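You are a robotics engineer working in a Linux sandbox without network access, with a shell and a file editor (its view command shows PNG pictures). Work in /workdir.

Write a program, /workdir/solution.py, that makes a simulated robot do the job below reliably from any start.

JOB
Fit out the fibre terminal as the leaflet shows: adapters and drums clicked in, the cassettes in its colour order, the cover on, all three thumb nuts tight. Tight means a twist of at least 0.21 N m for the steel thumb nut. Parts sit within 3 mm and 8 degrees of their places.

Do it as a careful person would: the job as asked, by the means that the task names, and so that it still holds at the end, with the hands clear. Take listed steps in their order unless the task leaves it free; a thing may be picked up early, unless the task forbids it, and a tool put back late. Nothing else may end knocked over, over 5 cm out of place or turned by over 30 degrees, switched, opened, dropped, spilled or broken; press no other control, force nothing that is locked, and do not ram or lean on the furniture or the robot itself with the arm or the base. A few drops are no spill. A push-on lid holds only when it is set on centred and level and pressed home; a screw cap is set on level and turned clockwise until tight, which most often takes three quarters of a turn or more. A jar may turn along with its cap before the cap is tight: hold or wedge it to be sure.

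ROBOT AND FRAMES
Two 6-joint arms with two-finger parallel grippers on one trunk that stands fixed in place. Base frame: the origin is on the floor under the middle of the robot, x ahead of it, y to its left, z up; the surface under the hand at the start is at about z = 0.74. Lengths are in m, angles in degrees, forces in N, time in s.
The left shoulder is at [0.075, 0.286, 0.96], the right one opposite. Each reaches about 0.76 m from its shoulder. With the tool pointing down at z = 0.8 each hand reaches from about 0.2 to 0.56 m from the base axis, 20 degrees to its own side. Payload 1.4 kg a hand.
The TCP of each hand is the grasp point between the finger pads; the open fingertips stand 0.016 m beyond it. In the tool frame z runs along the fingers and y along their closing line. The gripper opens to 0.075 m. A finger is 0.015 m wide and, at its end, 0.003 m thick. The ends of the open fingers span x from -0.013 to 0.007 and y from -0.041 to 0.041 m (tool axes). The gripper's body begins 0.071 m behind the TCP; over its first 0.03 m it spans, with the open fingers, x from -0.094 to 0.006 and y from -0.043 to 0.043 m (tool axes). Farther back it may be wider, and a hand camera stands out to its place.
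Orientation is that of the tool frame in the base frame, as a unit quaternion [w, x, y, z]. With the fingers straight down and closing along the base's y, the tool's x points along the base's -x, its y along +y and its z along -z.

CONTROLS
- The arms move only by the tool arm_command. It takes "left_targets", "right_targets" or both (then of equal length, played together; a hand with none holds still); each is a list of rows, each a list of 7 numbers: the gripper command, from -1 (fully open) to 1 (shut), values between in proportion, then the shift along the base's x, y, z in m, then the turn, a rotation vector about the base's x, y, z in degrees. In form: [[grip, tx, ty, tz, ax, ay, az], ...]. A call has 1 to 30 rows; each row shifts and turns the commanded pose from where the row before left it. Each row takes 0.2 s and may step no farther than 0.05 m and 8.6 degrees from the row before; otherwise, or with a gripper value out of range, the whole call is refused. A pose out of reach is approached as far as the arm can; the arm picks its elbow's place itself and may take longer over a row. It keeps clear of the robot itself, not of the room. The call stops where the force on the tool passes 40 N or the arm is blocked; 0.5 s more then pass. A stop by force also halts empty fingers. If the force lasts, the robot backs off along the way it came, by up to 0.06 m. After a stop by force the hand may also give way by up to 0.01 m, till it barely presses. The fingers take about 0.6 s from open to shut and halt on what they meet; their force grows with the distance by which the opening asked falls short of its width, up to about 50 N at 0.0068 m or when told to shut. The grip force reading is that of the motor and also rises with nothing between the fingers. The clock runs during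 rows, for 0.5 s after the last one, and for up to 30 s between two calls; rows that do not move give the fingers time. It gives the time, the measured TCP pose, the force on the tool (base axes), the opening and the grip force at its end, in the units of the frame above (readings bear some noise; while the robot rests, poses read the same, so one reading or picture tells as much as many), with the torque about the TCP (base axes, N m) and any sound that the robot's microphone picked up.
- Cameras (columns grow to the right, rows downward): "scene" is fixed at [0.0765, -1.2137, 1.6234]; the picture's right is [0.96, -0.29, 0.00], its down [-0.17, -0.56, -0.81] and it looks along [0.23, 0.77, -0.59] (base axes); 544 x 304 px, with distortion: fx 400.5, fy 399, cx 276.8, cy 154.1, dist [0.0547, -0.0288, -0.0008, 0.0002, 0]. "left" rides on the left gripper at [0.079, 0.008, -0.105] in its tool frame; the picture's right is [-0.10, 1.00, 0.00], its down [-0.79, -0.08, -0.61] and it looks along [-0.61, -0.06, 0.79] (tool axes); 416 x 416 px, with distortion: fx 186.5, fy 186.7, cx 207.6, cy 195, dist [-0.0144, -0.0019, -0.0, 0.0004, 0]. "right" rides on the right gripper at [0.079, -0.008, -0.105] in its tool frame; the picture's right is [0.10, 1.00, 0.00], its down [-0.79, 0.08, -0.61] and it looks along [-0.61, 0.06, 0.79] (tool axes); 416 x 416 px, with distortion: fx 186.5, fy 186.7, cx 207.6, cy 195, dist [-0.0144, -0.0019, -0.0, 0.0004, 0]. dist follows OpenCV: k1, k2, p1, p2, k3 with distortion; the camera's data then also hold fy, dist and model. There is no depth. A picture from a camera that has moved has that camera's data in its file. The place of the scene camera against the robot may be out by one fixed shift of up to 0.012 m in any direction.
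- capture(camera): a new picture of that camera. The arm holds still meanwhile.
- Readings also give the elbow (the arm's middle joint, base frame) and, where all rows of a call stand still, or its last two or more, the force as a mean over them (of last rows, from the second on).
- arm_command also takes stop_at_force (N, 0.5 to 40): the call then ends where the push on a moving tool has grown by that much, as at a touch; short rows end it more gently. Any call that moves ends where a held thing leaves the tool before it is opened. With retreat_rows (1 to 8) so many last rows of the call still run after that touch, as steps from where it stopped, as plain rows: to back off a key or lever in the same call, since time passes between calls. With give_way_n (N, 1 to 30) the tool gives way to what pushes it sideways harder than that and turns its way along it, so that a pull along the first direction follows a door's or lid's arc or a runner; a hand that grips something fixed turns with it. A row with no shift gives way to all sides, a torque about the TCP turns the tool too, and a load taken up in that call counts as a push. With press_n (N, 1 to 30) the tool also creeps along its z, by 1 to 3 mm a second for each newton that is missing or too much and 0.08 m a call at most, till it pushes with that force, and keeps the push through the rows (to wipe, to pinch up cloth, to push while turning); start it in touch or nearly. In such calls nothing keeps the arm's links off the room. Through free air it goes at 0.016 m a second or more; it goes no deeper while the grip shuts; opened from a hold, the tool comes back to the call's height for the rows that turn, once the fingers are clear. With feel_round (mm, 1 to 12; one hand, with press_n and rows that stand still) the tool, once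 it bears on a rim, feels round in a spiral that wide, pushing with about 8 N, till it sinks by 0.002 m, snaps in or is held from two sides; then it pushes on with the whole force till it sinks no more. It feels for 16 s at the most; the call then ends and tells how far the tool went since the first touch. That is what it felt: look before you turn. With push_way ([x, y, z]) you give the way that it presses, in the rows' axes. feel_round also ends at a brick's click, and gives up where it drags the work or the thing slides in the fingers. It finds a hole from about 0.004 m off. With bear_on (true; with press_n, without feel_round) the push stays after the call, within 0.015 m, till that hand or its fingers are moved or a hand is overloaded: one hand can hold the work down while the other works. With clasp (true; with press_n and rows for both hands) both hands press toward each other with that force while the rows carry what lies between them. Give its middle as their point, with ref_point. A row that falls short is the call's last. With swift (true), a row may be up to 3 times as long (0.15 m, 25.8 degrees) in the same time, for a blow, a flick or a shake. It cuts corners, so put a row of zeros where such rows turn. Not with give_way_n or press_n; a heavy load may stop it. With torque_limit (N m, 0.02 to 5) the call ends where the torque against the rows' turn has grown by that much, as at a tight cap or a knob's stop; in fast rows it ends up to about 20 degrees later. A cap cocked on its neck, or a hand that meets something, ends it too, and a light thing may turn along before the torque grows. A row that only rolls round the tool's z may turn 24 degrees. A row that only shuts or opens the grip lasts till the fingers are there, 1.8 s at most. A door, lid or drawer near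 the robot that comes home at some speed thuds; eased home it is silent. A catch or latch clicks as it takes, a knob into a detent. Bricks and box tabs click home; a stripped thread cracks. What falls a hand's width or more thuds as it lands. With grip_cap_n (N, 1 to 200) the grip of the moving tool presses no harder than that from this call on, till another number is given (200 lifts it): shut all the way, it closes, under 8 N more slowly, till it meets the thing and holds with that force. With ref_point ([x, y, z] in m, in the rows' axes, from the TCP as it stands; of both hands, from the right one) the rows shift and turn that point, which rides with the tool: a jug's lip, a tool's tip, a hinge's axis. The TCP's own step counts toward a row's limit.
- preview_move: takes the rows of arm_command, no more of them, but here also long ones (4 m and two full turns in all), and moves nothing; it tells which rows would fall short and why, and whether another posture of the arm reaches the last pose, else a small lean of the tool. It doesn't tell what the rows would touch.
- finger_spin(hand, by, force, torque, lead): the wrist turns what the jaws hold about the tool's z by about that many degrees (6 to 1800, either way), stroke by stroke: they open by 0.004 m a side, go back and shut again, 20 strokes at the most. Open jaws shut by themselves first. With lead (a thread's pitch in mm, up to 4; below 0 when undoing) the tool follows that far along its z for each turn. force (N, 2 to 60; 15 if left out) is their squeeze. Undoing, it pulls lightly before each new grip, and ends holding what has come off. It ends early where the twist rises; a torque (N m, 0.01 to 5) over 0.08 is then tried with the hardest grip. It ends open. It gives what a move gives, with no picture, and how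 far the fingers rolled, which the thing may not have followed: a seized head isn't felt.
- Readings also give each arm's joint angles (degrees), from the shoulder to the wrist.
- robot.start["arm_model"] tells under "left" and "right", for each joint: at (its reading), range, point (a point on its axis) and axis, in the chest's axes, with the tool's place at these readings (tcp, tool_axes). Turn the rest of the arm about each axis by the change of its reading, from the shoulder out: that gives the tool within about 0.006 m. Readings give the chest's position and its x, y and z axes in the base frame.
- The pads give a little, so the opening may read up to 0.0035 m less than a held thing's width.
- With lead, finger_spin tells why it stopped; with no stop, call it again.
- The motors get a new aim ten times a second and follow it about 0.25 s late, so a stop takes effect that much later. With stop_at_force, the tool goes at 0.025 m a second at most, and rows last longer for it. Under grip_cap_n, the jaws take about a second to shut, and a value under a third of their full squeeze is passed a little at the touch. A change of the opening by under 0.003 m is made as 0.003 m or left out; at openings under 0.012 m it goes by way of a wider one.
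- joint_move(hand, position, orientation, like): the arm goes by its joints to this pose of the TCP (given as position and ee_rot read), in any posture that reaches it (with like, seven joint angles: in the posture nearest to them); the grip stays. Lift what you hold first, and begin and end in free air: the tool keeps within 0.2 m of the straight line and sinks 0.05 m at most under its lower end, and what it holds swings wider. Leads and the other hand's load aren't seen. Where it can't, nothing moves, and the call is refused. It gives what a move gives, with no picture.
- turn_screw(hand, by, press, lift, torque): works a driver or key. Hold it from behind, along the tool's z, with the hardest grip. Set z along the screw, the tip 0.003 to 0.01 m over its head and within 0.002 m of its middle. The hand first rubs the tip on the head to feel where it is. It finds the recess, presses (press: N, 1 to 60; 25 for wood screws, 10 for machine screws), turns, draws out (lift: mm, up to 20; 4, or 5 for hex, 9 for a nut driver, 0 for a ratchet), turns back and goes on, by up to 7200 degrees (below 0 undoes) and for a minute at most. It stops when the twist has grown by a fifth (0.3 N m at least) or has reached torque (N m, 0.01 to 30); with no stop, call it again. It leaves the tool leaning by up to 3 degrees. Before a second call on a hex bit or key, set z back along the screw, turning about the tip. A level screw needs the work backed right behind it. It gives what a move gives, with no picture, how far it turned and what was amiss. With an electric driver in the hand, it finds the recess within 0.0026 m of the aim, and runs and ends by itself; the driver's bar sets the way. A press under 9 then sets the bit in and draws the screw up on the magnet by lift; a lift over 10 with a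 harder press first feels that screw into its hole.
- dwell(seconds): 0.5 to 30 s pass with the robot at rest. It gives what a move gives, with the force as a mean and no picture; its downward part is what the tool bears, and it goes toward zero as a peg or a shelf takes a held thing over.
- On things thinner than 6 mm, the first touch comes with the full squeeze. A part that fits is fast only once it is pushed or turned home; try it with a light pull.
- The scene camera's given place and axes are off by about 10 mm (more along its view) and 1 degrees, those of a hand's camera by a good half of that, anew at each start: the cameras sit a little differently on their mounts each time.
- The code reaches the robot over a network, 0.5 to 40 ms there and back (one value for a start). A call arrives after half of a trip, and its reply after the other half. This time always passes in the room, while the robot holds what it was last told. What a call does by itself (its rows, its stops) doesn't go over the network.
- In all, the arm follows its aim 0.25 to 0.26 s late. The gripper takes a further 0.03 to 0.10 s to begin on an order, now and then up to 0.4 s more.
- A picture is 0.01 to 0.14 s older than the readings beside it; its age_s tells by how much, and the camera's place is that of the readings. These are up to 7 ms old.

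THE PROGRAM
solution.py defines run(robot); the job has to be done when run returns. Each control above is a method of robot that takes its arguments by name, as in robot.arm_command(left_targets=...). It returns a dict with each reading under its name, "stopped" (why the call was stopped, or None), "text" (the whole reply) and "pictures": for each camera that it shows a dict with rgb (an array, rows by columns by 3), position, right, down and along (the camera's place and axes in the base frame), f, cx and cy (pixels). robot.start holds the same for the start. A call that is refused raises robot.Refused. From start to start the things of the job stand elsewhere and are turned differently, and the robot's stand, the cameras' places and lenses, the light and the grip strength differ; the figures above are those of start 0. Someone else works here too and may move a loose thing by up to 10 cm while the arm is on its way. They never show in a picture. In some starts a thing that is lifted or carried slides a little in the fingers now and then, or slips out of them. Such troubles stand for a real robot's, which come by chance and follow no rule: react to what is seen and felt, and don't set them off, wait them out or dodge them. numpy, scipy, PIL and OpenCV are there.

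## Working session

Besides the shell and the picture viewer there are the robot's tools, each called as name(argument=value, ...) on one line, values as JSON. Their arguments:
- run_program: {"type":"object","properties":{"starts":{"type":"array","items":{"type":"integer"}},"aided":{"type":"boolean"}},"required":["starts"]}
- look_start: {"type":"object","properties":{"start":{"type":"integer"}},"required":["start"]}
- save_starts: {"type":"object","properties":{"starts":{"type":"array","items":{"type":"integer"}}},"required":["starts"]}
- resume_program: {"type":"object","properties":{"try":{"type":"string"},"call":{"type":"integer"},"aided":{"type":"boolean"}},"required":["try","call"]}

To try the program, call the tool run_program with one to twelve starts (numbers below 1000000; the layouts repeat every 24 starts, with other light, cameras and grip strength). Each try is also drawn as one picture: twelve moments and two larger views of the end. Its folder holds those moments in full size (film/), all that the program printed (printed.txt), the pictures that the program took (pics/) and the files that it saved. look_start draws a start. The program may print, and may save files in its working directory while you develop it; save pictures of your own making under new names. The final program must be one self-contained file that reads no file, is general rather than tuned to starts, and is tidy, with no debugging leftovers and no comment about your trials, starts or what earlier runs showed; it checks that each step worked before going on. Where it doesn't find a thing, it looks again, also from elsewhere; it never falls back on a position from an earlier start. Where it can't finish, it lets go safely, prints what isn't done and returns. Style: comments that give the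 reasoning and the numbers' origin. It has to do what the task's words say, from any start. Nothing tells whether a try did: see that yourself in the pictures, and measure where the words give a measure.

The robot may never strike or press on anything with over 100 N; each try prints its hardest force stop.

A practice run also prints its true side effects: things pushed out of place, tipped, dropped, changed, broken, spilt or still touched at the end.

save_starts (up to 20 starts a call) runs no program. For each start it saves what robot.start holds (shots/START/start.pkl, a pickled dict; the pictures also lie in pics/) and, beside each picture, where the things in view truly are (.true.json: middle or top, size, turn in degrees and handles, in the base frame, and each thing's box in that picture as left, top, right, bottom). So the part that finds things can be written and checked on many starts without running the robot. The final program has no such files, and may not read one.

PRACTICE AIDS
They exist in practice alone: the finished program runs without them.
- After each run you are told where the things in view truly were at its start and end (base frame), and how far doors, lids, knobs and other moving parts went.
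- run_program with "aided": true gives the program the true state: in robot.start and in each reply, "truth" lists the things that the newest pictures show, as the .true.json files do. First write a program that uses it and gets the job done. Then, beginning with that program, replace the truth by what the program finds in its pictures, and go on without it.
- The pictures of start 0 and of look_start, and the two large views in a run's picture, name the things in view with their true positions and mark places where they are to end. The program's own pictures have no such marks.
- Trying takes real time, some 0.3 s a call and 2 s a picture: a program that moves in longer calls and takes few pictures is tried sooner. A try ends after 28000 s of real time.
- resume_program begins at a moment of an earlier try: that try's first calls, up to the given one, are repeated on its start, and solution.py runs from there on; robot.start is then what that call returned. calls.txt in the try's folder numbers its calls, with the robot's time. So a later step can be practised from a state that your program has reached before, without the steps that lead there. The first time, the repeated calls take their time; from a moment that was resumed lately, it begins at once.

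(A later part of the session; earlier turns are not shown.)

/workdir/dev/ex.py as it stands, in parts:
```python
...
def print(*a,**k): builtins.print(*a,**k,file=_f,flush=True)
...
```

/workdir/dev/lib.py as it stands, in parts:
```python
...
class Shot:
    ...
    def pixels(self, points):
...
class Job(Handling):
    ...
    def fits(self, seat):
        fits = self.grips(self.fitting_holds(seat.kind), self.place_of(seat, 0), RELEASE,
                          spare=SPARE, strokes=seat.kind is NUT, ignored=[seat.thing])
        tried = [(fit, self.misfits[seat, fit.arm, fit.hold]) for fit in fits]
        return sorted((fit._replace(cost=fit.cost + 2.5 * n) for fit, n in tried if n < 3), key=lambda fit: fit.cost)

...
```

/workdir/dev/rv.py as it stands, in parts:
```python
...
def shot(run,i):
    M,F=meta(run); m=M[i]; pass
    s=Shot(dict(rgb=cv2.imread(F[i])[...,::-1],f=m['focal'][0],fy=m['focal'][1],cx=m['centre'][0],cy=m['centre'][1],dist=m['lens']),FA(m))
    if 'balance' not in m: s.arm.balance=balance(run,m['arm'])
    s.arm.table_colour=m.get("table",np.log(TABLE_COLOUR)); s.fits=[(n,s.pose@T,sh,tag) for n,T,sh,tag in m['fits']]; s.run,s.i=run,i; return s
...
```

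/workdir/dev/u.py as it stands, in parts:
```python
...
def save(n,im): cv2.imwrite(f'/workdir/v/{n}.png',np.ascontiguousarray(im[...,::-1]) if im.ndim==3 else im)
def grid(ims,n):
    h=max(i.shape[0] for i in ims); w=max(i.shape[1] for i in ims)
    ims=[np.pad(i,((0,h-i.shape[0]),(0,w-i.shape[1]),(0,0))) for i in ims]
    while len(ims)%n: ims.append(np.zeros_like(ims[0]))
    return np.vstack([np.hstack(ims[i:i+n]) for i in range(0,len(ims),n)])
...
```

```bash
cd /workdir; sed -n 215,510p src/d_vision.py
```

```text
        if len(points) < 12:
            return np.zeros(len(poses))
        thinned = slice(None, None, len(points) // most + 1)
        uv, normal, _ = self.normals(poses, points[thinned], ways[thinned])
        u, v = np.moveaxis(np.clip(np.rint(uv), 0, self.size - 1).astype(int), -1, 0)
        return (self.grain[v, u] * (normal[..., 0] - 1j * normal[..., 1]) ** 2).real.mean(-1)

    def search(self, shape, poses, spread, others=(), tries=3, radii=(3, 2, 2, 1.5)):
        """Fit from the most promising of many poses; the best result and its share of edges."""
        scores = self.scan(shape, poses, others)
        corners = self.pixels(apply(poses, [shape.low, shape.high])).reshape(len(poses), -1)
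        results = []
        for _ in range(tries):
            i = scores.argmax()
            results.append(self.fit(shape, poses[i], spread, radii, others))
            scores[abs(corners - corners[i]).max(1) < 3] = -1
        return max(results, key=lambda result: result[1])


def best_oblong(field, xs, ys, half, border, yaws):
    """Pose of the oblong that holds most of a field (+1 to -1 on a level grid) and
    has least of it in a border, between the given distances, round it."""
    reach = span(np.hypot(*half) + border[1], xs[1] - xs[0])
    grid = np.stack(np.broadcast_arrays(reach[:, None], reach, 0), -1)
    found = []
    for yaw in np.multiply(yaws, DEG):
        beyond = (abs(grid @ rot(2, yaw))[..., :2] - half).max(-1)
        inside, outside = beyond < 0, (beyond > border[0]) & (beyond < border[1])
        kernel = inside / inside.sum() - 0.7 * outside / outside.sum()
        score = cv2.filter2D(field.astype(np.float32), -1, kernel.astype(np.float32), borderType=cv2.BORDER_CONSTANT)
        i, j = np.unravel_index(score.argmax(), score.shape)
        found.append((score[i, j], xs[i], ys[j], yaw))
    return flat(*max(found)[1:])


def find_housing(shot):
    """The housing's pose in a picture from above, or None.

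    It is sought as a pale, colourless oblong on the blue table; the fit of its
    inner ribs and pins then tells it from the leaflet and shows how it is turned.
    """
    xs, ys = np.arange(200, 900, 6), np.arange(-500, 500, 6)
    view, seen = shot.plan_view(xs, ys, 15)
    blueness = (view[..., 2] - view[..., 0]) / (view.mean(-1) + 10)
    pale = (blueness < np.percentile(blueness[seen], 75) / 3) & (view.min(-1) > 90)
    pale &= np.hypot(xs[:, None] - shot.pose[0, 3], ys - shot.pose[1, 3]) < 1.3 * shot.pose[2, 3] + 150
    guess = best_oblong(np.where(pale, 1, -1) * seen * (xs[:, None] < 800), xs, ys, HOUSING.half, (5, 25), range(0, 180, 6))
    results = [(guess, 0)]

    def attempt(pose, reach, tries):
        if results[0][1] < 0.75:
            results.append(refind_housing(shot, pose, reach, tries=tries))
            results.sort(key=lambda result: -result[1])

    # The oblong may be 50 mm off where the picture cuts a part of the housing away.
    for shift in sorted(patch(span(45, 45), span(45, 45), 0), key=np.linalg.norm):
        for quarter in range(4):
            attempt(moved(guess, shift) @ flat(0, 0, quarter * 90 * DEG), 25, 2)
    # Before calibration the table may seem tipped by 6 degrees and 25 mm too high or low.
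    doubts = [sign * size * np.eye(6)[i] for i, size in ((2, 15), (3, 5 * DEG), (4, 5 * DEG)) for sign in (1, -1)]
    for (pose, _), doubt in itertools.product(results[:6], doubts):
        attempt(slid_along_view(shot, pose, doubt), 10, 1)
    pose, share = results[0]
    DEV.fit(shot, 'housing', pose, share, 'find')  #dbg
    return pose if share > 0.7 else None


def slid_along_view(shot, pose, step):
    """The pose after a step, put back on its line of sight."""
    eye, changed = shot.pose[:3, 3], nudged(pose, step)
    sight = pose[:3, 3] - eye
    return frame(eye + sight * (changed[2, 3] - eye[2]) / sight[2], changed[:3, :3])


def refind_housing(shot, guess, reach, others=(), tries=3, shape=HOUSING.shape):
    """Fit the housing within reach (mm) and reach / 4 degrees of a guess, however it is tipped."""
    poses = around(guess, span(reach, 2.5), span(reach / 4, 1.5))
    return shot.search(shape, poses, UNKNOWN, others, tries, (6, 5, 4, 3, 2, 2, 1.5))


def paint_match(shot, kind, poses, others=(), akin=False):
    """How well the kind's colours lie at each pose, up to 1, and how much of it would be in view (1 is ample).

    Its marks should show their colours, and a border round the first should not.
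    """
    def hits(colour, points):
        points = apply(poses, points)
        seen = shot.shows(points, others)
        u, v = np.moveaxis(np.rint(shot.pixels(points) * seen[..., None]).astype(int), -1, 0)
        return np.array([shot.colours[AKIN.get(colour, colour) if akin else colour][v, u] & seen, seen])

    def share(hit, seen):
        return hit.sum(1) / np.maximum(seen.sum(1), 1), seen.mean(1)

    colour, points = kind.marks[0]
    ways = circle(24) if kind.round else circle(24) / abs(circle(24)).max(1, keepdims=True)
    border = (points.mean(0) + ways * (np.ptp(points, axis=0) / 2 + 7)) * [1, 1, 0]
    top, foot = (hits(colour, border + (LID if kind is COVER else z) * UP) for z in (kind.height, 0))
    # On the camera's side the part's flank shows, so there the border lies at its foot.
    # From close by it is less clear which side that is, and both heights have to agree.
    middle = apply(poses, [points.mean(0)])
    facing = ((apply(poses, border) - middle) * (shot.pose[:3, 3] - middle))[..., :2].sum(-1) > 0
    spill, border_seen = share(*(top & foot if akin else np.where(facing, foot, top)))
    shares, seen = np.array([share(*hits(colour, points)) for colour, points in kind.marks]).transpose(1, 0, 2)
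    return (shares[0] + shares.mean(0)) / 2 - 2 * spill, np.min([seen.min(0) / 0.5, seen[0] / 0.8, border_seen / 0.6], 0)


def best_painted(shot, kind, poses, others=(), akin=False):
    """The middle one of the poses at which the kind's colours lie best, and its match."""
    match = paint_match(shot, kind, poses, others, akin)[0]
    best = np.flatnonzero(match > match.max() - 0.03)
    corners = apply(poses[best], kind.corners).reshape(len(best), -1)
    i = best[np.linalg.norm(corners - corners.mean(0), axis=1).argmin()]
    return poses[i], match[i]


def spot(shot, kind, z, others=()):
    """Poses at the height z where the picture shows the kind's colours, with their matches."""
    colour, points = kind.marks[0]
    middle = points.mean(0)
    size = np.sqrt(np.prod(np.ptp(points[:, :2], axis=0) + 4))
    reach = span(max(1.3 * shot.pose[2, 3], 280), 2)
    xs, ys = (shot.pose[i, 3] + reach for i in (0, 1))
    grid = np.stack(np.broadcast_arrays(xs[:, None], ys, z + middle[2]), -1)
    mask = shot.sample(shot.pixels(grid), shot.colours[colour].astype(np.float32)) * shot.shows(grid)
    blobs = cv2.GaussianBlur(mask, (0, 0), size / 7) - 0.8 * cv2.GaussianBlur(mask, (0, 0), size / 3.5)
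    peaks = np.argwhere((blobs == cv2.dilate(blobs, np.ones((9, 9)))) & (blobs > 0.2))
    found = []
    for i, j in sorted(peaks, key=lambda peak: -blobs[tuple(peak)])[:2 * kind.count + 8 + 40 * shot.reddened]:
        turns = [0] if kind.round else span(175, 7) if kind is COVER else span(85, 15)
        step = max(3, size / 10)
        poses = around(flat(xs[i], ys[j], 0, z), span(max(3 * step, 11), step), turns) @ frame(-middle * [1, 1, 0])
        pose, match = best_painted(shot, kind, poses)
        if match > 0.2:
            poses = around(pose, span(step, step / 3), [0] if kind.round else span(12, 3))
            pose = best_painted(shot, kind, poses)[0]
            match, seen = (value[0] for value in paint_match(shot, kind, pose[None], others))
            # What is half hidden, as behind the housing, has to match better.
            found += [(match, pose)] if match > (0.35 if seen > 1 else 0.6 if seen > 0.55 else 1) else []
    found.sort(key=lambda spot: -spot[0])
    return [spot for i, spot in enumerate(found) if all(apart(spot[1], p) > 1.4 * kind.radius for _, p in found[:i])]


# ------------------------------------------------------------ fallen parts

class Clues:
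    """What a picture shows of a part that may lie any way up, once the known things are discounted."""

    def __init__(self, shot, kind, known):
        self.shot, self.kind = shot, kind
        self.points, self.normals, colours = kind.skin
        names, self.coats = np.unique([AKIN.get(colour, colour) for colour in colours], return_inverse=True)
        self.paint = np.array([np.where(shot.colours[name], 1.0, -1.0) * ~shot.fingers for name in names])
        fresh = (self.paint > 0) & (names != "plain")[:, None, None]
        lines, taken = np.zeros((2, *shot.fingers.shape), np.uint8)
        for thing in known:
            outline = np.zeros_like(taken)
            corners = np.clip(shot.pixels(apply(thing.place, thing.kind.corners)), -2000, 2000)
            cv2.fillConvexPoly(outline, cv2.convexHull(corners.astype(np.int32)), 1)
            if not thing.seat and thing.kind not in (HOUSING, COVER):  # its place is less well known
                outline = cv2.dilate(outline, np.ones((9, 9)))
            colours = {*thing.kind.skin[2], *(("light", "yellow") if thing.kind is COVER else ())}
            fresh[np.isin(names, [AKIN.get(colour, colour) for colour in colours])] &= outline == 0
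            if thing.kind in (HOUSING, COVER):
                u, v = shot.pixels(apply(thing.pose, shot.visible(thing.kind.shape, thing.pose)[0])).round().astype(int).T
                lines[v, u] = 1
            else:
                taken |= outline
        self.fresh = fresh.any(0)
        # The shade along a wall is a broad slope, which taking off the neighbourhood's mean does away with.
        grain = shot.grain - cv2.GaussianBlur(shot.grain.real, (0, 0), 3) - 1j * cv2.GaussianBlur(shot.grain.imag, (0, 0), 3)
        self.grain = 1.3 * grain * (1 - cv2.dilate(lines, np.ones((3, 3))))
        odd = 1.5 * abs(grain) ** 2 * (1 - cv2.dilate(lines | taken | shot.fingers, np.ones((5, 5))))
        own = cv2.dilate((self.paint[names != "plain"] > 0).any(0).astype(np.uint8), np.ones((3, 3)))
        self.hint = (odd * own + self.fresh).astype(np.float32)
        self.screens = [(thing.kind.shape, thing.place) for thing in known if thing.kind is not COVER]
        self.size = np.prod(np.ptp(self.points, axis=0)) ** (1 / 3)

    def votes(self, points):
        """How much each point looks like the part's middle, and whether it is in view."""
        shot = self.shot
        blur = self.size / 3 * shot.focal[0] / np.linalg.norm(points - shot.pose[:3, 3], axis=1).min()
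        blobs = cv2.GaussianBlur(self.hint, (0, 0), blur) - 0.5 * cv2.GaussianBlur(self.hint, (0, 0), 3 * blur)
        seen = shot.shows(points)
        u, v = np.rint(shot.pixels(points) * seen[:, None]).astype(int).T
        return np.sqrt(np.maximum(blobs[v, u], 0)) * seen, seen

    def rate(self, pose, reach):
        """How well the part's edges and colours agree with the picture within reach (mm) of
        this pose, across the line of sight, and the place of its middle where they do best."""
        shot, middle = self.shot, apply(pose, self.kind.middle)
        sight = middle - shot.pose[:3, 3]
        ways = np.linalg.svd(sight[None])[2][1:]
        shifts = np.transpose(mesh(*[span(reach, reach / 5)] * 2)) @ ways
        moves = shot.pixels(middle + shifts) - shot.pixels(middle)

        def at(uv):
            return np.rint(np.clip(uv + moves[:, None], 0, shot.size - 1)).astype(int).T[::-1]

        # Edges count by the pixels that they take up, so that more of them explain more.
        points, ways, _ = self.kind.shape.edges(apply(inverse(pose), shot.pose[:3, 3]))
        uv, normal, _ = shot.normals(pose, points, ways)
        pixel = np.linalg.norm(sight) / shot.focal[0]
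        once = np.unique(np.rint(uv * min(1, 2 * pixel) / 2) @ [1, 1j], return_index=True)[1]
        edges = ((normal[once, 0] - 1j * normal[once, 1]) ** 2 @ self.grain[tuple(at(uv[once]))]).real
        edges /= np.sqrt(len(once) * 6 * self.kind.radius / max(1, 2 * pixel))
        # Its own colours should fill its outline, and not spill over it.
        facing = -self.normals @ pose[:3, :3].T @ sight / np.linalg.norm(sight)
        front = np.flatnonzero(facing > 0.2)[::2]
        inside = facing[front] @ self.paint[(self.coats[front, None], *at(shot.pixels(apply(pose, self.points[front]))))]
        outward = circle(24)[:, :2]
        border = uv[(uv @ outward.T).argmax(0)]
        border = np.vstack([border + 2.5 * outward, (border + np.roll(border, 1, 0)) / 2 + 2.5 * outward])
        scores = edges + 0.3 * inside / facing[front].sum() - 0.4 * self.fresh[tuple(at(border))].mean(0)
        return scores.max(), middle + shifts[scores.argmax()]

    def sureness(self, pose):
        """The share of its edges that the picture shows, less what it lacks of its colours, and
        more where they are not those of a known thing."""
        spread = np.repeat([2, 2 * DEG], 3)
        pose, share = self.shot.fit(self.kind.shape, pose, spread, (2, 1.5), self.screens)
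        points = apply(pose, self.points)
        front = ((self.shot.pose[:3, 3] - points) * (self.normals @ pose[:3, :3].T)).sum(1) > 0
        front &= self.shot.shows(points, self.screens)
        u, v = np.rint(self.shot.pixels(points[front])).astype(int).T
        DEV.fit(self.shot, self.kind.name, pose, share, 'lie')  #dbg
        painted, fresh = np.sum([self.paint[self.coats[front], v, u] > 0, self.fresh[v, u]], 1) / (front.sum() + 1)
        return share - 0.5 * max(0.7 - painted, 0) + 0.15 * fresh


def crossing(clues, points):
    """The point nearest to the lines of sight through these, one in each picture."""
    ways = np.array([point - clue.shot.pose[:3, 3] for clue, point in zip(clues, points)])
    across = 1.002 * np.eye(3) - ways[:, :, None] * ways[:, None] / (ways ** 2).sum(1)[:, None, None]
    return np.linalg.solve(across.sum(0), np.einsum("nij,nj->i", across, points))


def resting_heights(bases, points):
    """The least and the greatest height of the underside of a part at each point: it lies on
    the table, on the loose cover, or anywhere in the housing, which is the first of the bases."""
    heights = np.zeros(np.shape(points)[:-1] + (2,)) + (0, 4)
    for cover in bases[1:]:
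        heights[COVER.beyond(cover.pose, points) < 0] = LID, LID + 4
    heights[HOUSING.beyond(bases[0].pose, points) < 8] = FLOOR, 70
    return heights


def best_lie(clues, points, attitudes, reach, bases):
    """The pose of a part near one of these points, by improving on the best of these attitudes.

    On the table it lies on a face; in the housing it may lean on things, but not be in them.
    """
    kind, chance, housing = clues[0].kind, np.random.default_rng(0), bases[0].pose
    eye = np.mean([clue.shot.pose[:3, 3] for clue in clues], 0)

    def grounded(R, middle):
        lowest = middle[2] + ((kind.skin[0] - kind.middle) @ R[2]).min() - 0.5
        rise = np.clip(lowest, *resting_heights(bases, middle)) - lowest
        return middle + (eye - middle) * rise / (eye - middle)[2]

    def rated(R, middle, reach):
        pose = frame(grounded(R, middle) - R @ kind.middle, R)
        scores, places = zip(*[clue.rate(pose, reach) for clue in clues])
        faces = [R[2, 2], np.hypot(*R[2, :2])] if kind.round else R[2]
        askew = min(np.arccos(min(np.abs(faces).max(), 1)) / DEG, 15)
        askew *= 0.002 if HOUSING.beyond(housing, middle) < 8 else 0.008
        middle = grounded(R, crossing(clues, places))
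        skin = apply(inverse(housing) @ frame(middle, R), kind.skin[0][::13] - kind.middle)
        return np.mean(scores) - askew - 0.3 * np.mean(np.clip(-3 * HOUSING.hull.distance(skin), 0, 4)), R, middle

    results = [rated(R, point, reach) for point in points for R in attitudes]
    if kind.round:  # its rim may stand out more than its middle, so the first attitude is tried all round too
        results += [rated(attitudes[0], point + 2 * reach * way, reach) for point in points for way in circle(6)]
    for turn, reach, count in ((0, 3, 60), (8, 3 + reach / 10, 12), (5, 2.5, 6), (3, 2, 3), (2, 2, 1)):
        results = sorted(results, key=lambda result: -result[0])[:count]
        for i, (_, R, middle) in enumerate(results):
            results[i] = rated(R, middle, reach)
            for step in chance.normal(0, turn * DEG, (10 * bool(turn), 3)):
                _, R, middle = results[i]
                results[i] = max(results[i], rated(rot_by(step) @ R, middle, reach), key=lambda result: result[0])
    _, R, middle = results[0]
    DEV('rate', results[0][0])  #dbg
    return frame(middle - R @ kind.middle, R)


def all_attitudes(kind):
    """Attitudes 22.5 degrees apart; those that the part's symmetry makes alike come once."""
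    attitudes = []
    for lean in np.arange(9) * 22.5 * DEG:
        count = 1 if kind.round else max(1, 2 * round(4 * np.sin(lean)))
        yaws = [0] if kind.round and abs(np.sin(lean)) < 0.1 else np.arange(16) * 22.5 * DEG
        attitudes += [rot(2, yaw) @ rot(1, lean) @ rot(2, i * np.pi / count) for yaw in yaws for i in range(count)]
    return attitudes
```

```bash
cd /workdir/dev; export OMP_NUM_THREADS=1; cat > /tmp/z.py <<'E'
from rv import *
ims=[]
for i in (42,43,45,52):
    s=shot('032_start387',i)
    print(i,s.arm.name,s.arm.balance,s.reddened,np.exp(s.arm.table_colour))
    c=s.colours
    m=np.zeros(s.rgb.shape,np.uint8)
    for k,col in dict(table=(90,120,140),black=(30,30,30),green=(0,255,0),blue=(0,0,255),yellow=(255,255,0),orange=(255,128,0),brown=(120,60,0),pale=(255,255,255)).items(): m[c[k]]=col
    T=s.fits[0][1]; u,v=s.pixels(T[:3,3]).astype(int)
    a=s.rgb[v-45:v+45,u-45:u+45]; b=m[v-45:v+45,u-45:u+45]
    ims+= [cv2.resize(x,None,fx=3,fy=3,interpolation=cv2.INTER_NEAREST) for x in (a,b)]
    print(s.rgb[v-2:v+3,u-12].tolist(), s.rgb[v,u].tolist())
save('a',grid(ims,4))
E
PYTHONPATH=.:$PYTHONPATH python /tmp/z.py
```

```text
42 right [1. 1. 1.] False [141.7 161.6 167.6]
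[[21, 135, 52], [17, 130, 48], [15, 131, 46], [19, 135, 49], [15, 131, 45]] [101, 97, 86]
43 right [1. 1. 1.] False [125.8 144.7 151.3]
[[1, 95, 27], [0, 93, 26], [0, 93, 27], [3, 94, 29], [0, 91, 25]] [62, 65, 52]
45 right [1. 1. 1.] False [146.7 167.3 174.5]
[[92, 122, 124], [87, 119, 121], [88, 118, 121], [87, 116, 120], [89, 118, 124]] [24, 90, 38]
52 right [1. 1. 1.] False [128.9 148.7 154.5]
[[23, 81, 34], [9, 76, 24], [0, 73, 16], [0, 74, 16], [0, 76, 17]] [53, 63, 47]
```

View /workdir/v/a.png

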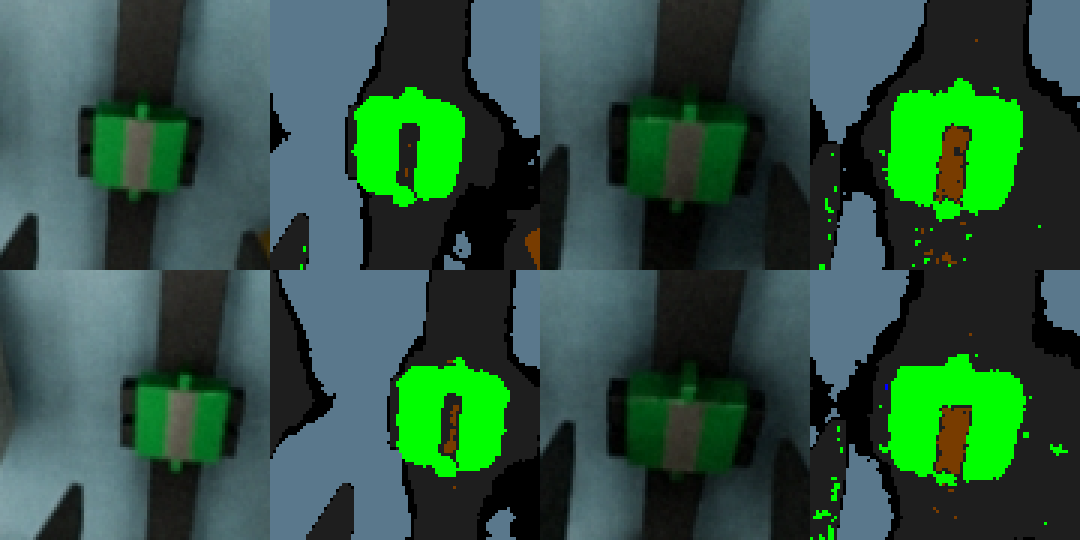

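```bash
cd /workdir/dev; export OMP_NUM_THREADS=1; ./lg 032_start393 1290 1345 'refind|TROUBLE|PLAN|stock|took' | cut -c1-160; ./lg 032_start393 1510 1700 'refind|TROUBLE|PLAN|stock|took|lie|suspect' | cut -c1-160;  ./lg 032_start393 1870 1975 'housing|TROUBLE|PLAN|took' | cut -c1-160; python rv.py 032_start393 166 201 205 209 240 249 k=1 n=3
```

```text
[1310s c887 p165] PLAN fit left drum left 22 1.41 1.91
[1318s c891 p166] refind drum [-26.7 -17 0 0 0 0] 0.15
[1318s c891 p166] TROUBLE the drum is not where it was
[1322s c894 p167] PLAN fit left drum left 22 1.52 2.48
[1326s c897 p168] refind drum [-0.1 -1.2 0 0 0 0] 0.86
[1330s c901 p169] refind drum [-1.5 -0.4 0 0 0 0] 0.93
[1336s c907 p169] took drum error -1.78 31.7 [1.3 0 0.1 0 -0.7 0]
[1530s c1083 p200] PLAN fit grommet 3 right 28 3.14 2.06
[1535s c1086 p201] refind grommet [0.1 0.5 0 0 0 0.4] 0.38
[1535s c1086 p201] TROUBLE the grommet is not where it was
[1553s c1095 p204] suspect [368.4 -168.6 8] 0.67
[1553s c1095 p204] suspect [368.4 -144.6 16] 0.55
[1553s c1095 p204] suspect [364.4 -120.6 8] 0.5
[1553s c1095 p204] lie grommet [361 -173 -139 0 1] [0.84, 0.94, 1.04]
[1553s c1095 p204] PLAN fit grommet 3 right 22 3.63 2.9
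[1581s c1098 p205] refind grommet [1.6 -1 0 0 0 -0.7] 0.41
[1581s c1098 p205] TROUBLE the grommet is not where it was
[1599s c1107 p208] suspect [369 -165.1 8] 0.67
[1599s c1107 p208] suspect [369 -141.1 16] 0.53
[1599s c1107 p208] suspect [389 -181.1 8] 0.52
[1599s c1107 p208] lie grommet [360 -173 43 0 2] [0.84, 0.98, 1.04]
[1599s c1107 p208] PLAN fit grommet 3 right 28 4.44 3.47
[1626s c1110 p209] refind grommet [0.7 0.5 0 0 0 -0.4] 0.41
[1626s c1110 p209] TROUBLE the grommet is not where it was
[1644s c1119 p212] suspect [368 -168.7 8] 0.67
[1644s c1119 p212] suspect [368 -144.7 16] 0.56
[1644s c1119 p212] suspect [364 -120.7 8] 0.51
[1644s c1119 p212] lie grommet [360 -172 -138 0 2] [0.82, 1.0, 1.04]
[1644s c1119 p212] PLAN fit grommet 3 right 28 5.98 2.28
[1670s c1122 p213] refind grommet [1.9 0 0 0 0 -0.5] 0.43
[1676s c1126 p214] refind grommet [-1.2 -0.5 0 0 0 0.9] 0.35
[1676s c1126 p214] TROUBLE the grommet is not where it was
[1691s c1135 p217] suspect [371.1 -165.6 8] 0.67
[1691s c1135 p217] suspect [351.1 -181.6 16] 0.54
[1691s c1135 p217] suspect [367.1 -141.6 16] 0.54
[1691s c1135 p217] lie grommet [360 -173 -138 0 2] [0.9, 0.98, 1.07]
[1691s c1135 p217] PLAN fit grommet 3 right 22 4.33 2.38
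[1874s c1260 p239] housing [-1.6 -2.1 -0.9 -0.3 0.2 -0.3] 0.54
[1874s c1260 p239] housing [-1.6 -2.1 -0.9 -0.3 0.2 -0.3] 0.54
[1895s c1270 p240] housing [-1.6 2.2 -1.4 -1.1 1.6 -0.5] 0.42
[1895s c1270 p240] housing [-1.6 2.2 -1.4 -1.1 1.6 -0.5] 0.42
[1895s c1270 p240] TROUBLE the housing is not where it was
[1912s c1284 p243] housing [-1.8 1.2 -1.3 -0.9 0.8 -0.9] 0.56
[1912s c1284 p243] PLAN fit left cover nut right 8 0.28 4.34
[1928s c1298 p245] took thumb nut error -0.66 26.4 [1.1 0 0.6 0 -0.2 0]
[1934s c1304 p247] housing [-0.8 2.9 -0.6 -0.6 -1.3 -0.3] 0.47
[1934s c1304 p247] housing [-0.8 2.9 -0.6 -0.6 -1.3 -0.3] 0.47
[1941s c1310 p248] housing [0.3 -0.4 0.5 -0.1 0 -0.1] 0.45
[1941s c1310 p248] housing [0.3 -0.4 0.5 -0.1 0 -0.1] 0.45
[1962s c1320 p249] housing [-4.3 0.6 -1.8 0.4 1.6 -0.6] 0.43
[1962s c1320 p249] housing [-4.3 0.6 -1.8 0.4 1.6 -0.6] 0.43
[1962s c1320 p249] TROUBLE the housing is not where it was
[1974s c1327 p250] housing [-2.6 -0.2 0.4 0.5 1.1 0.5] 0.53
```

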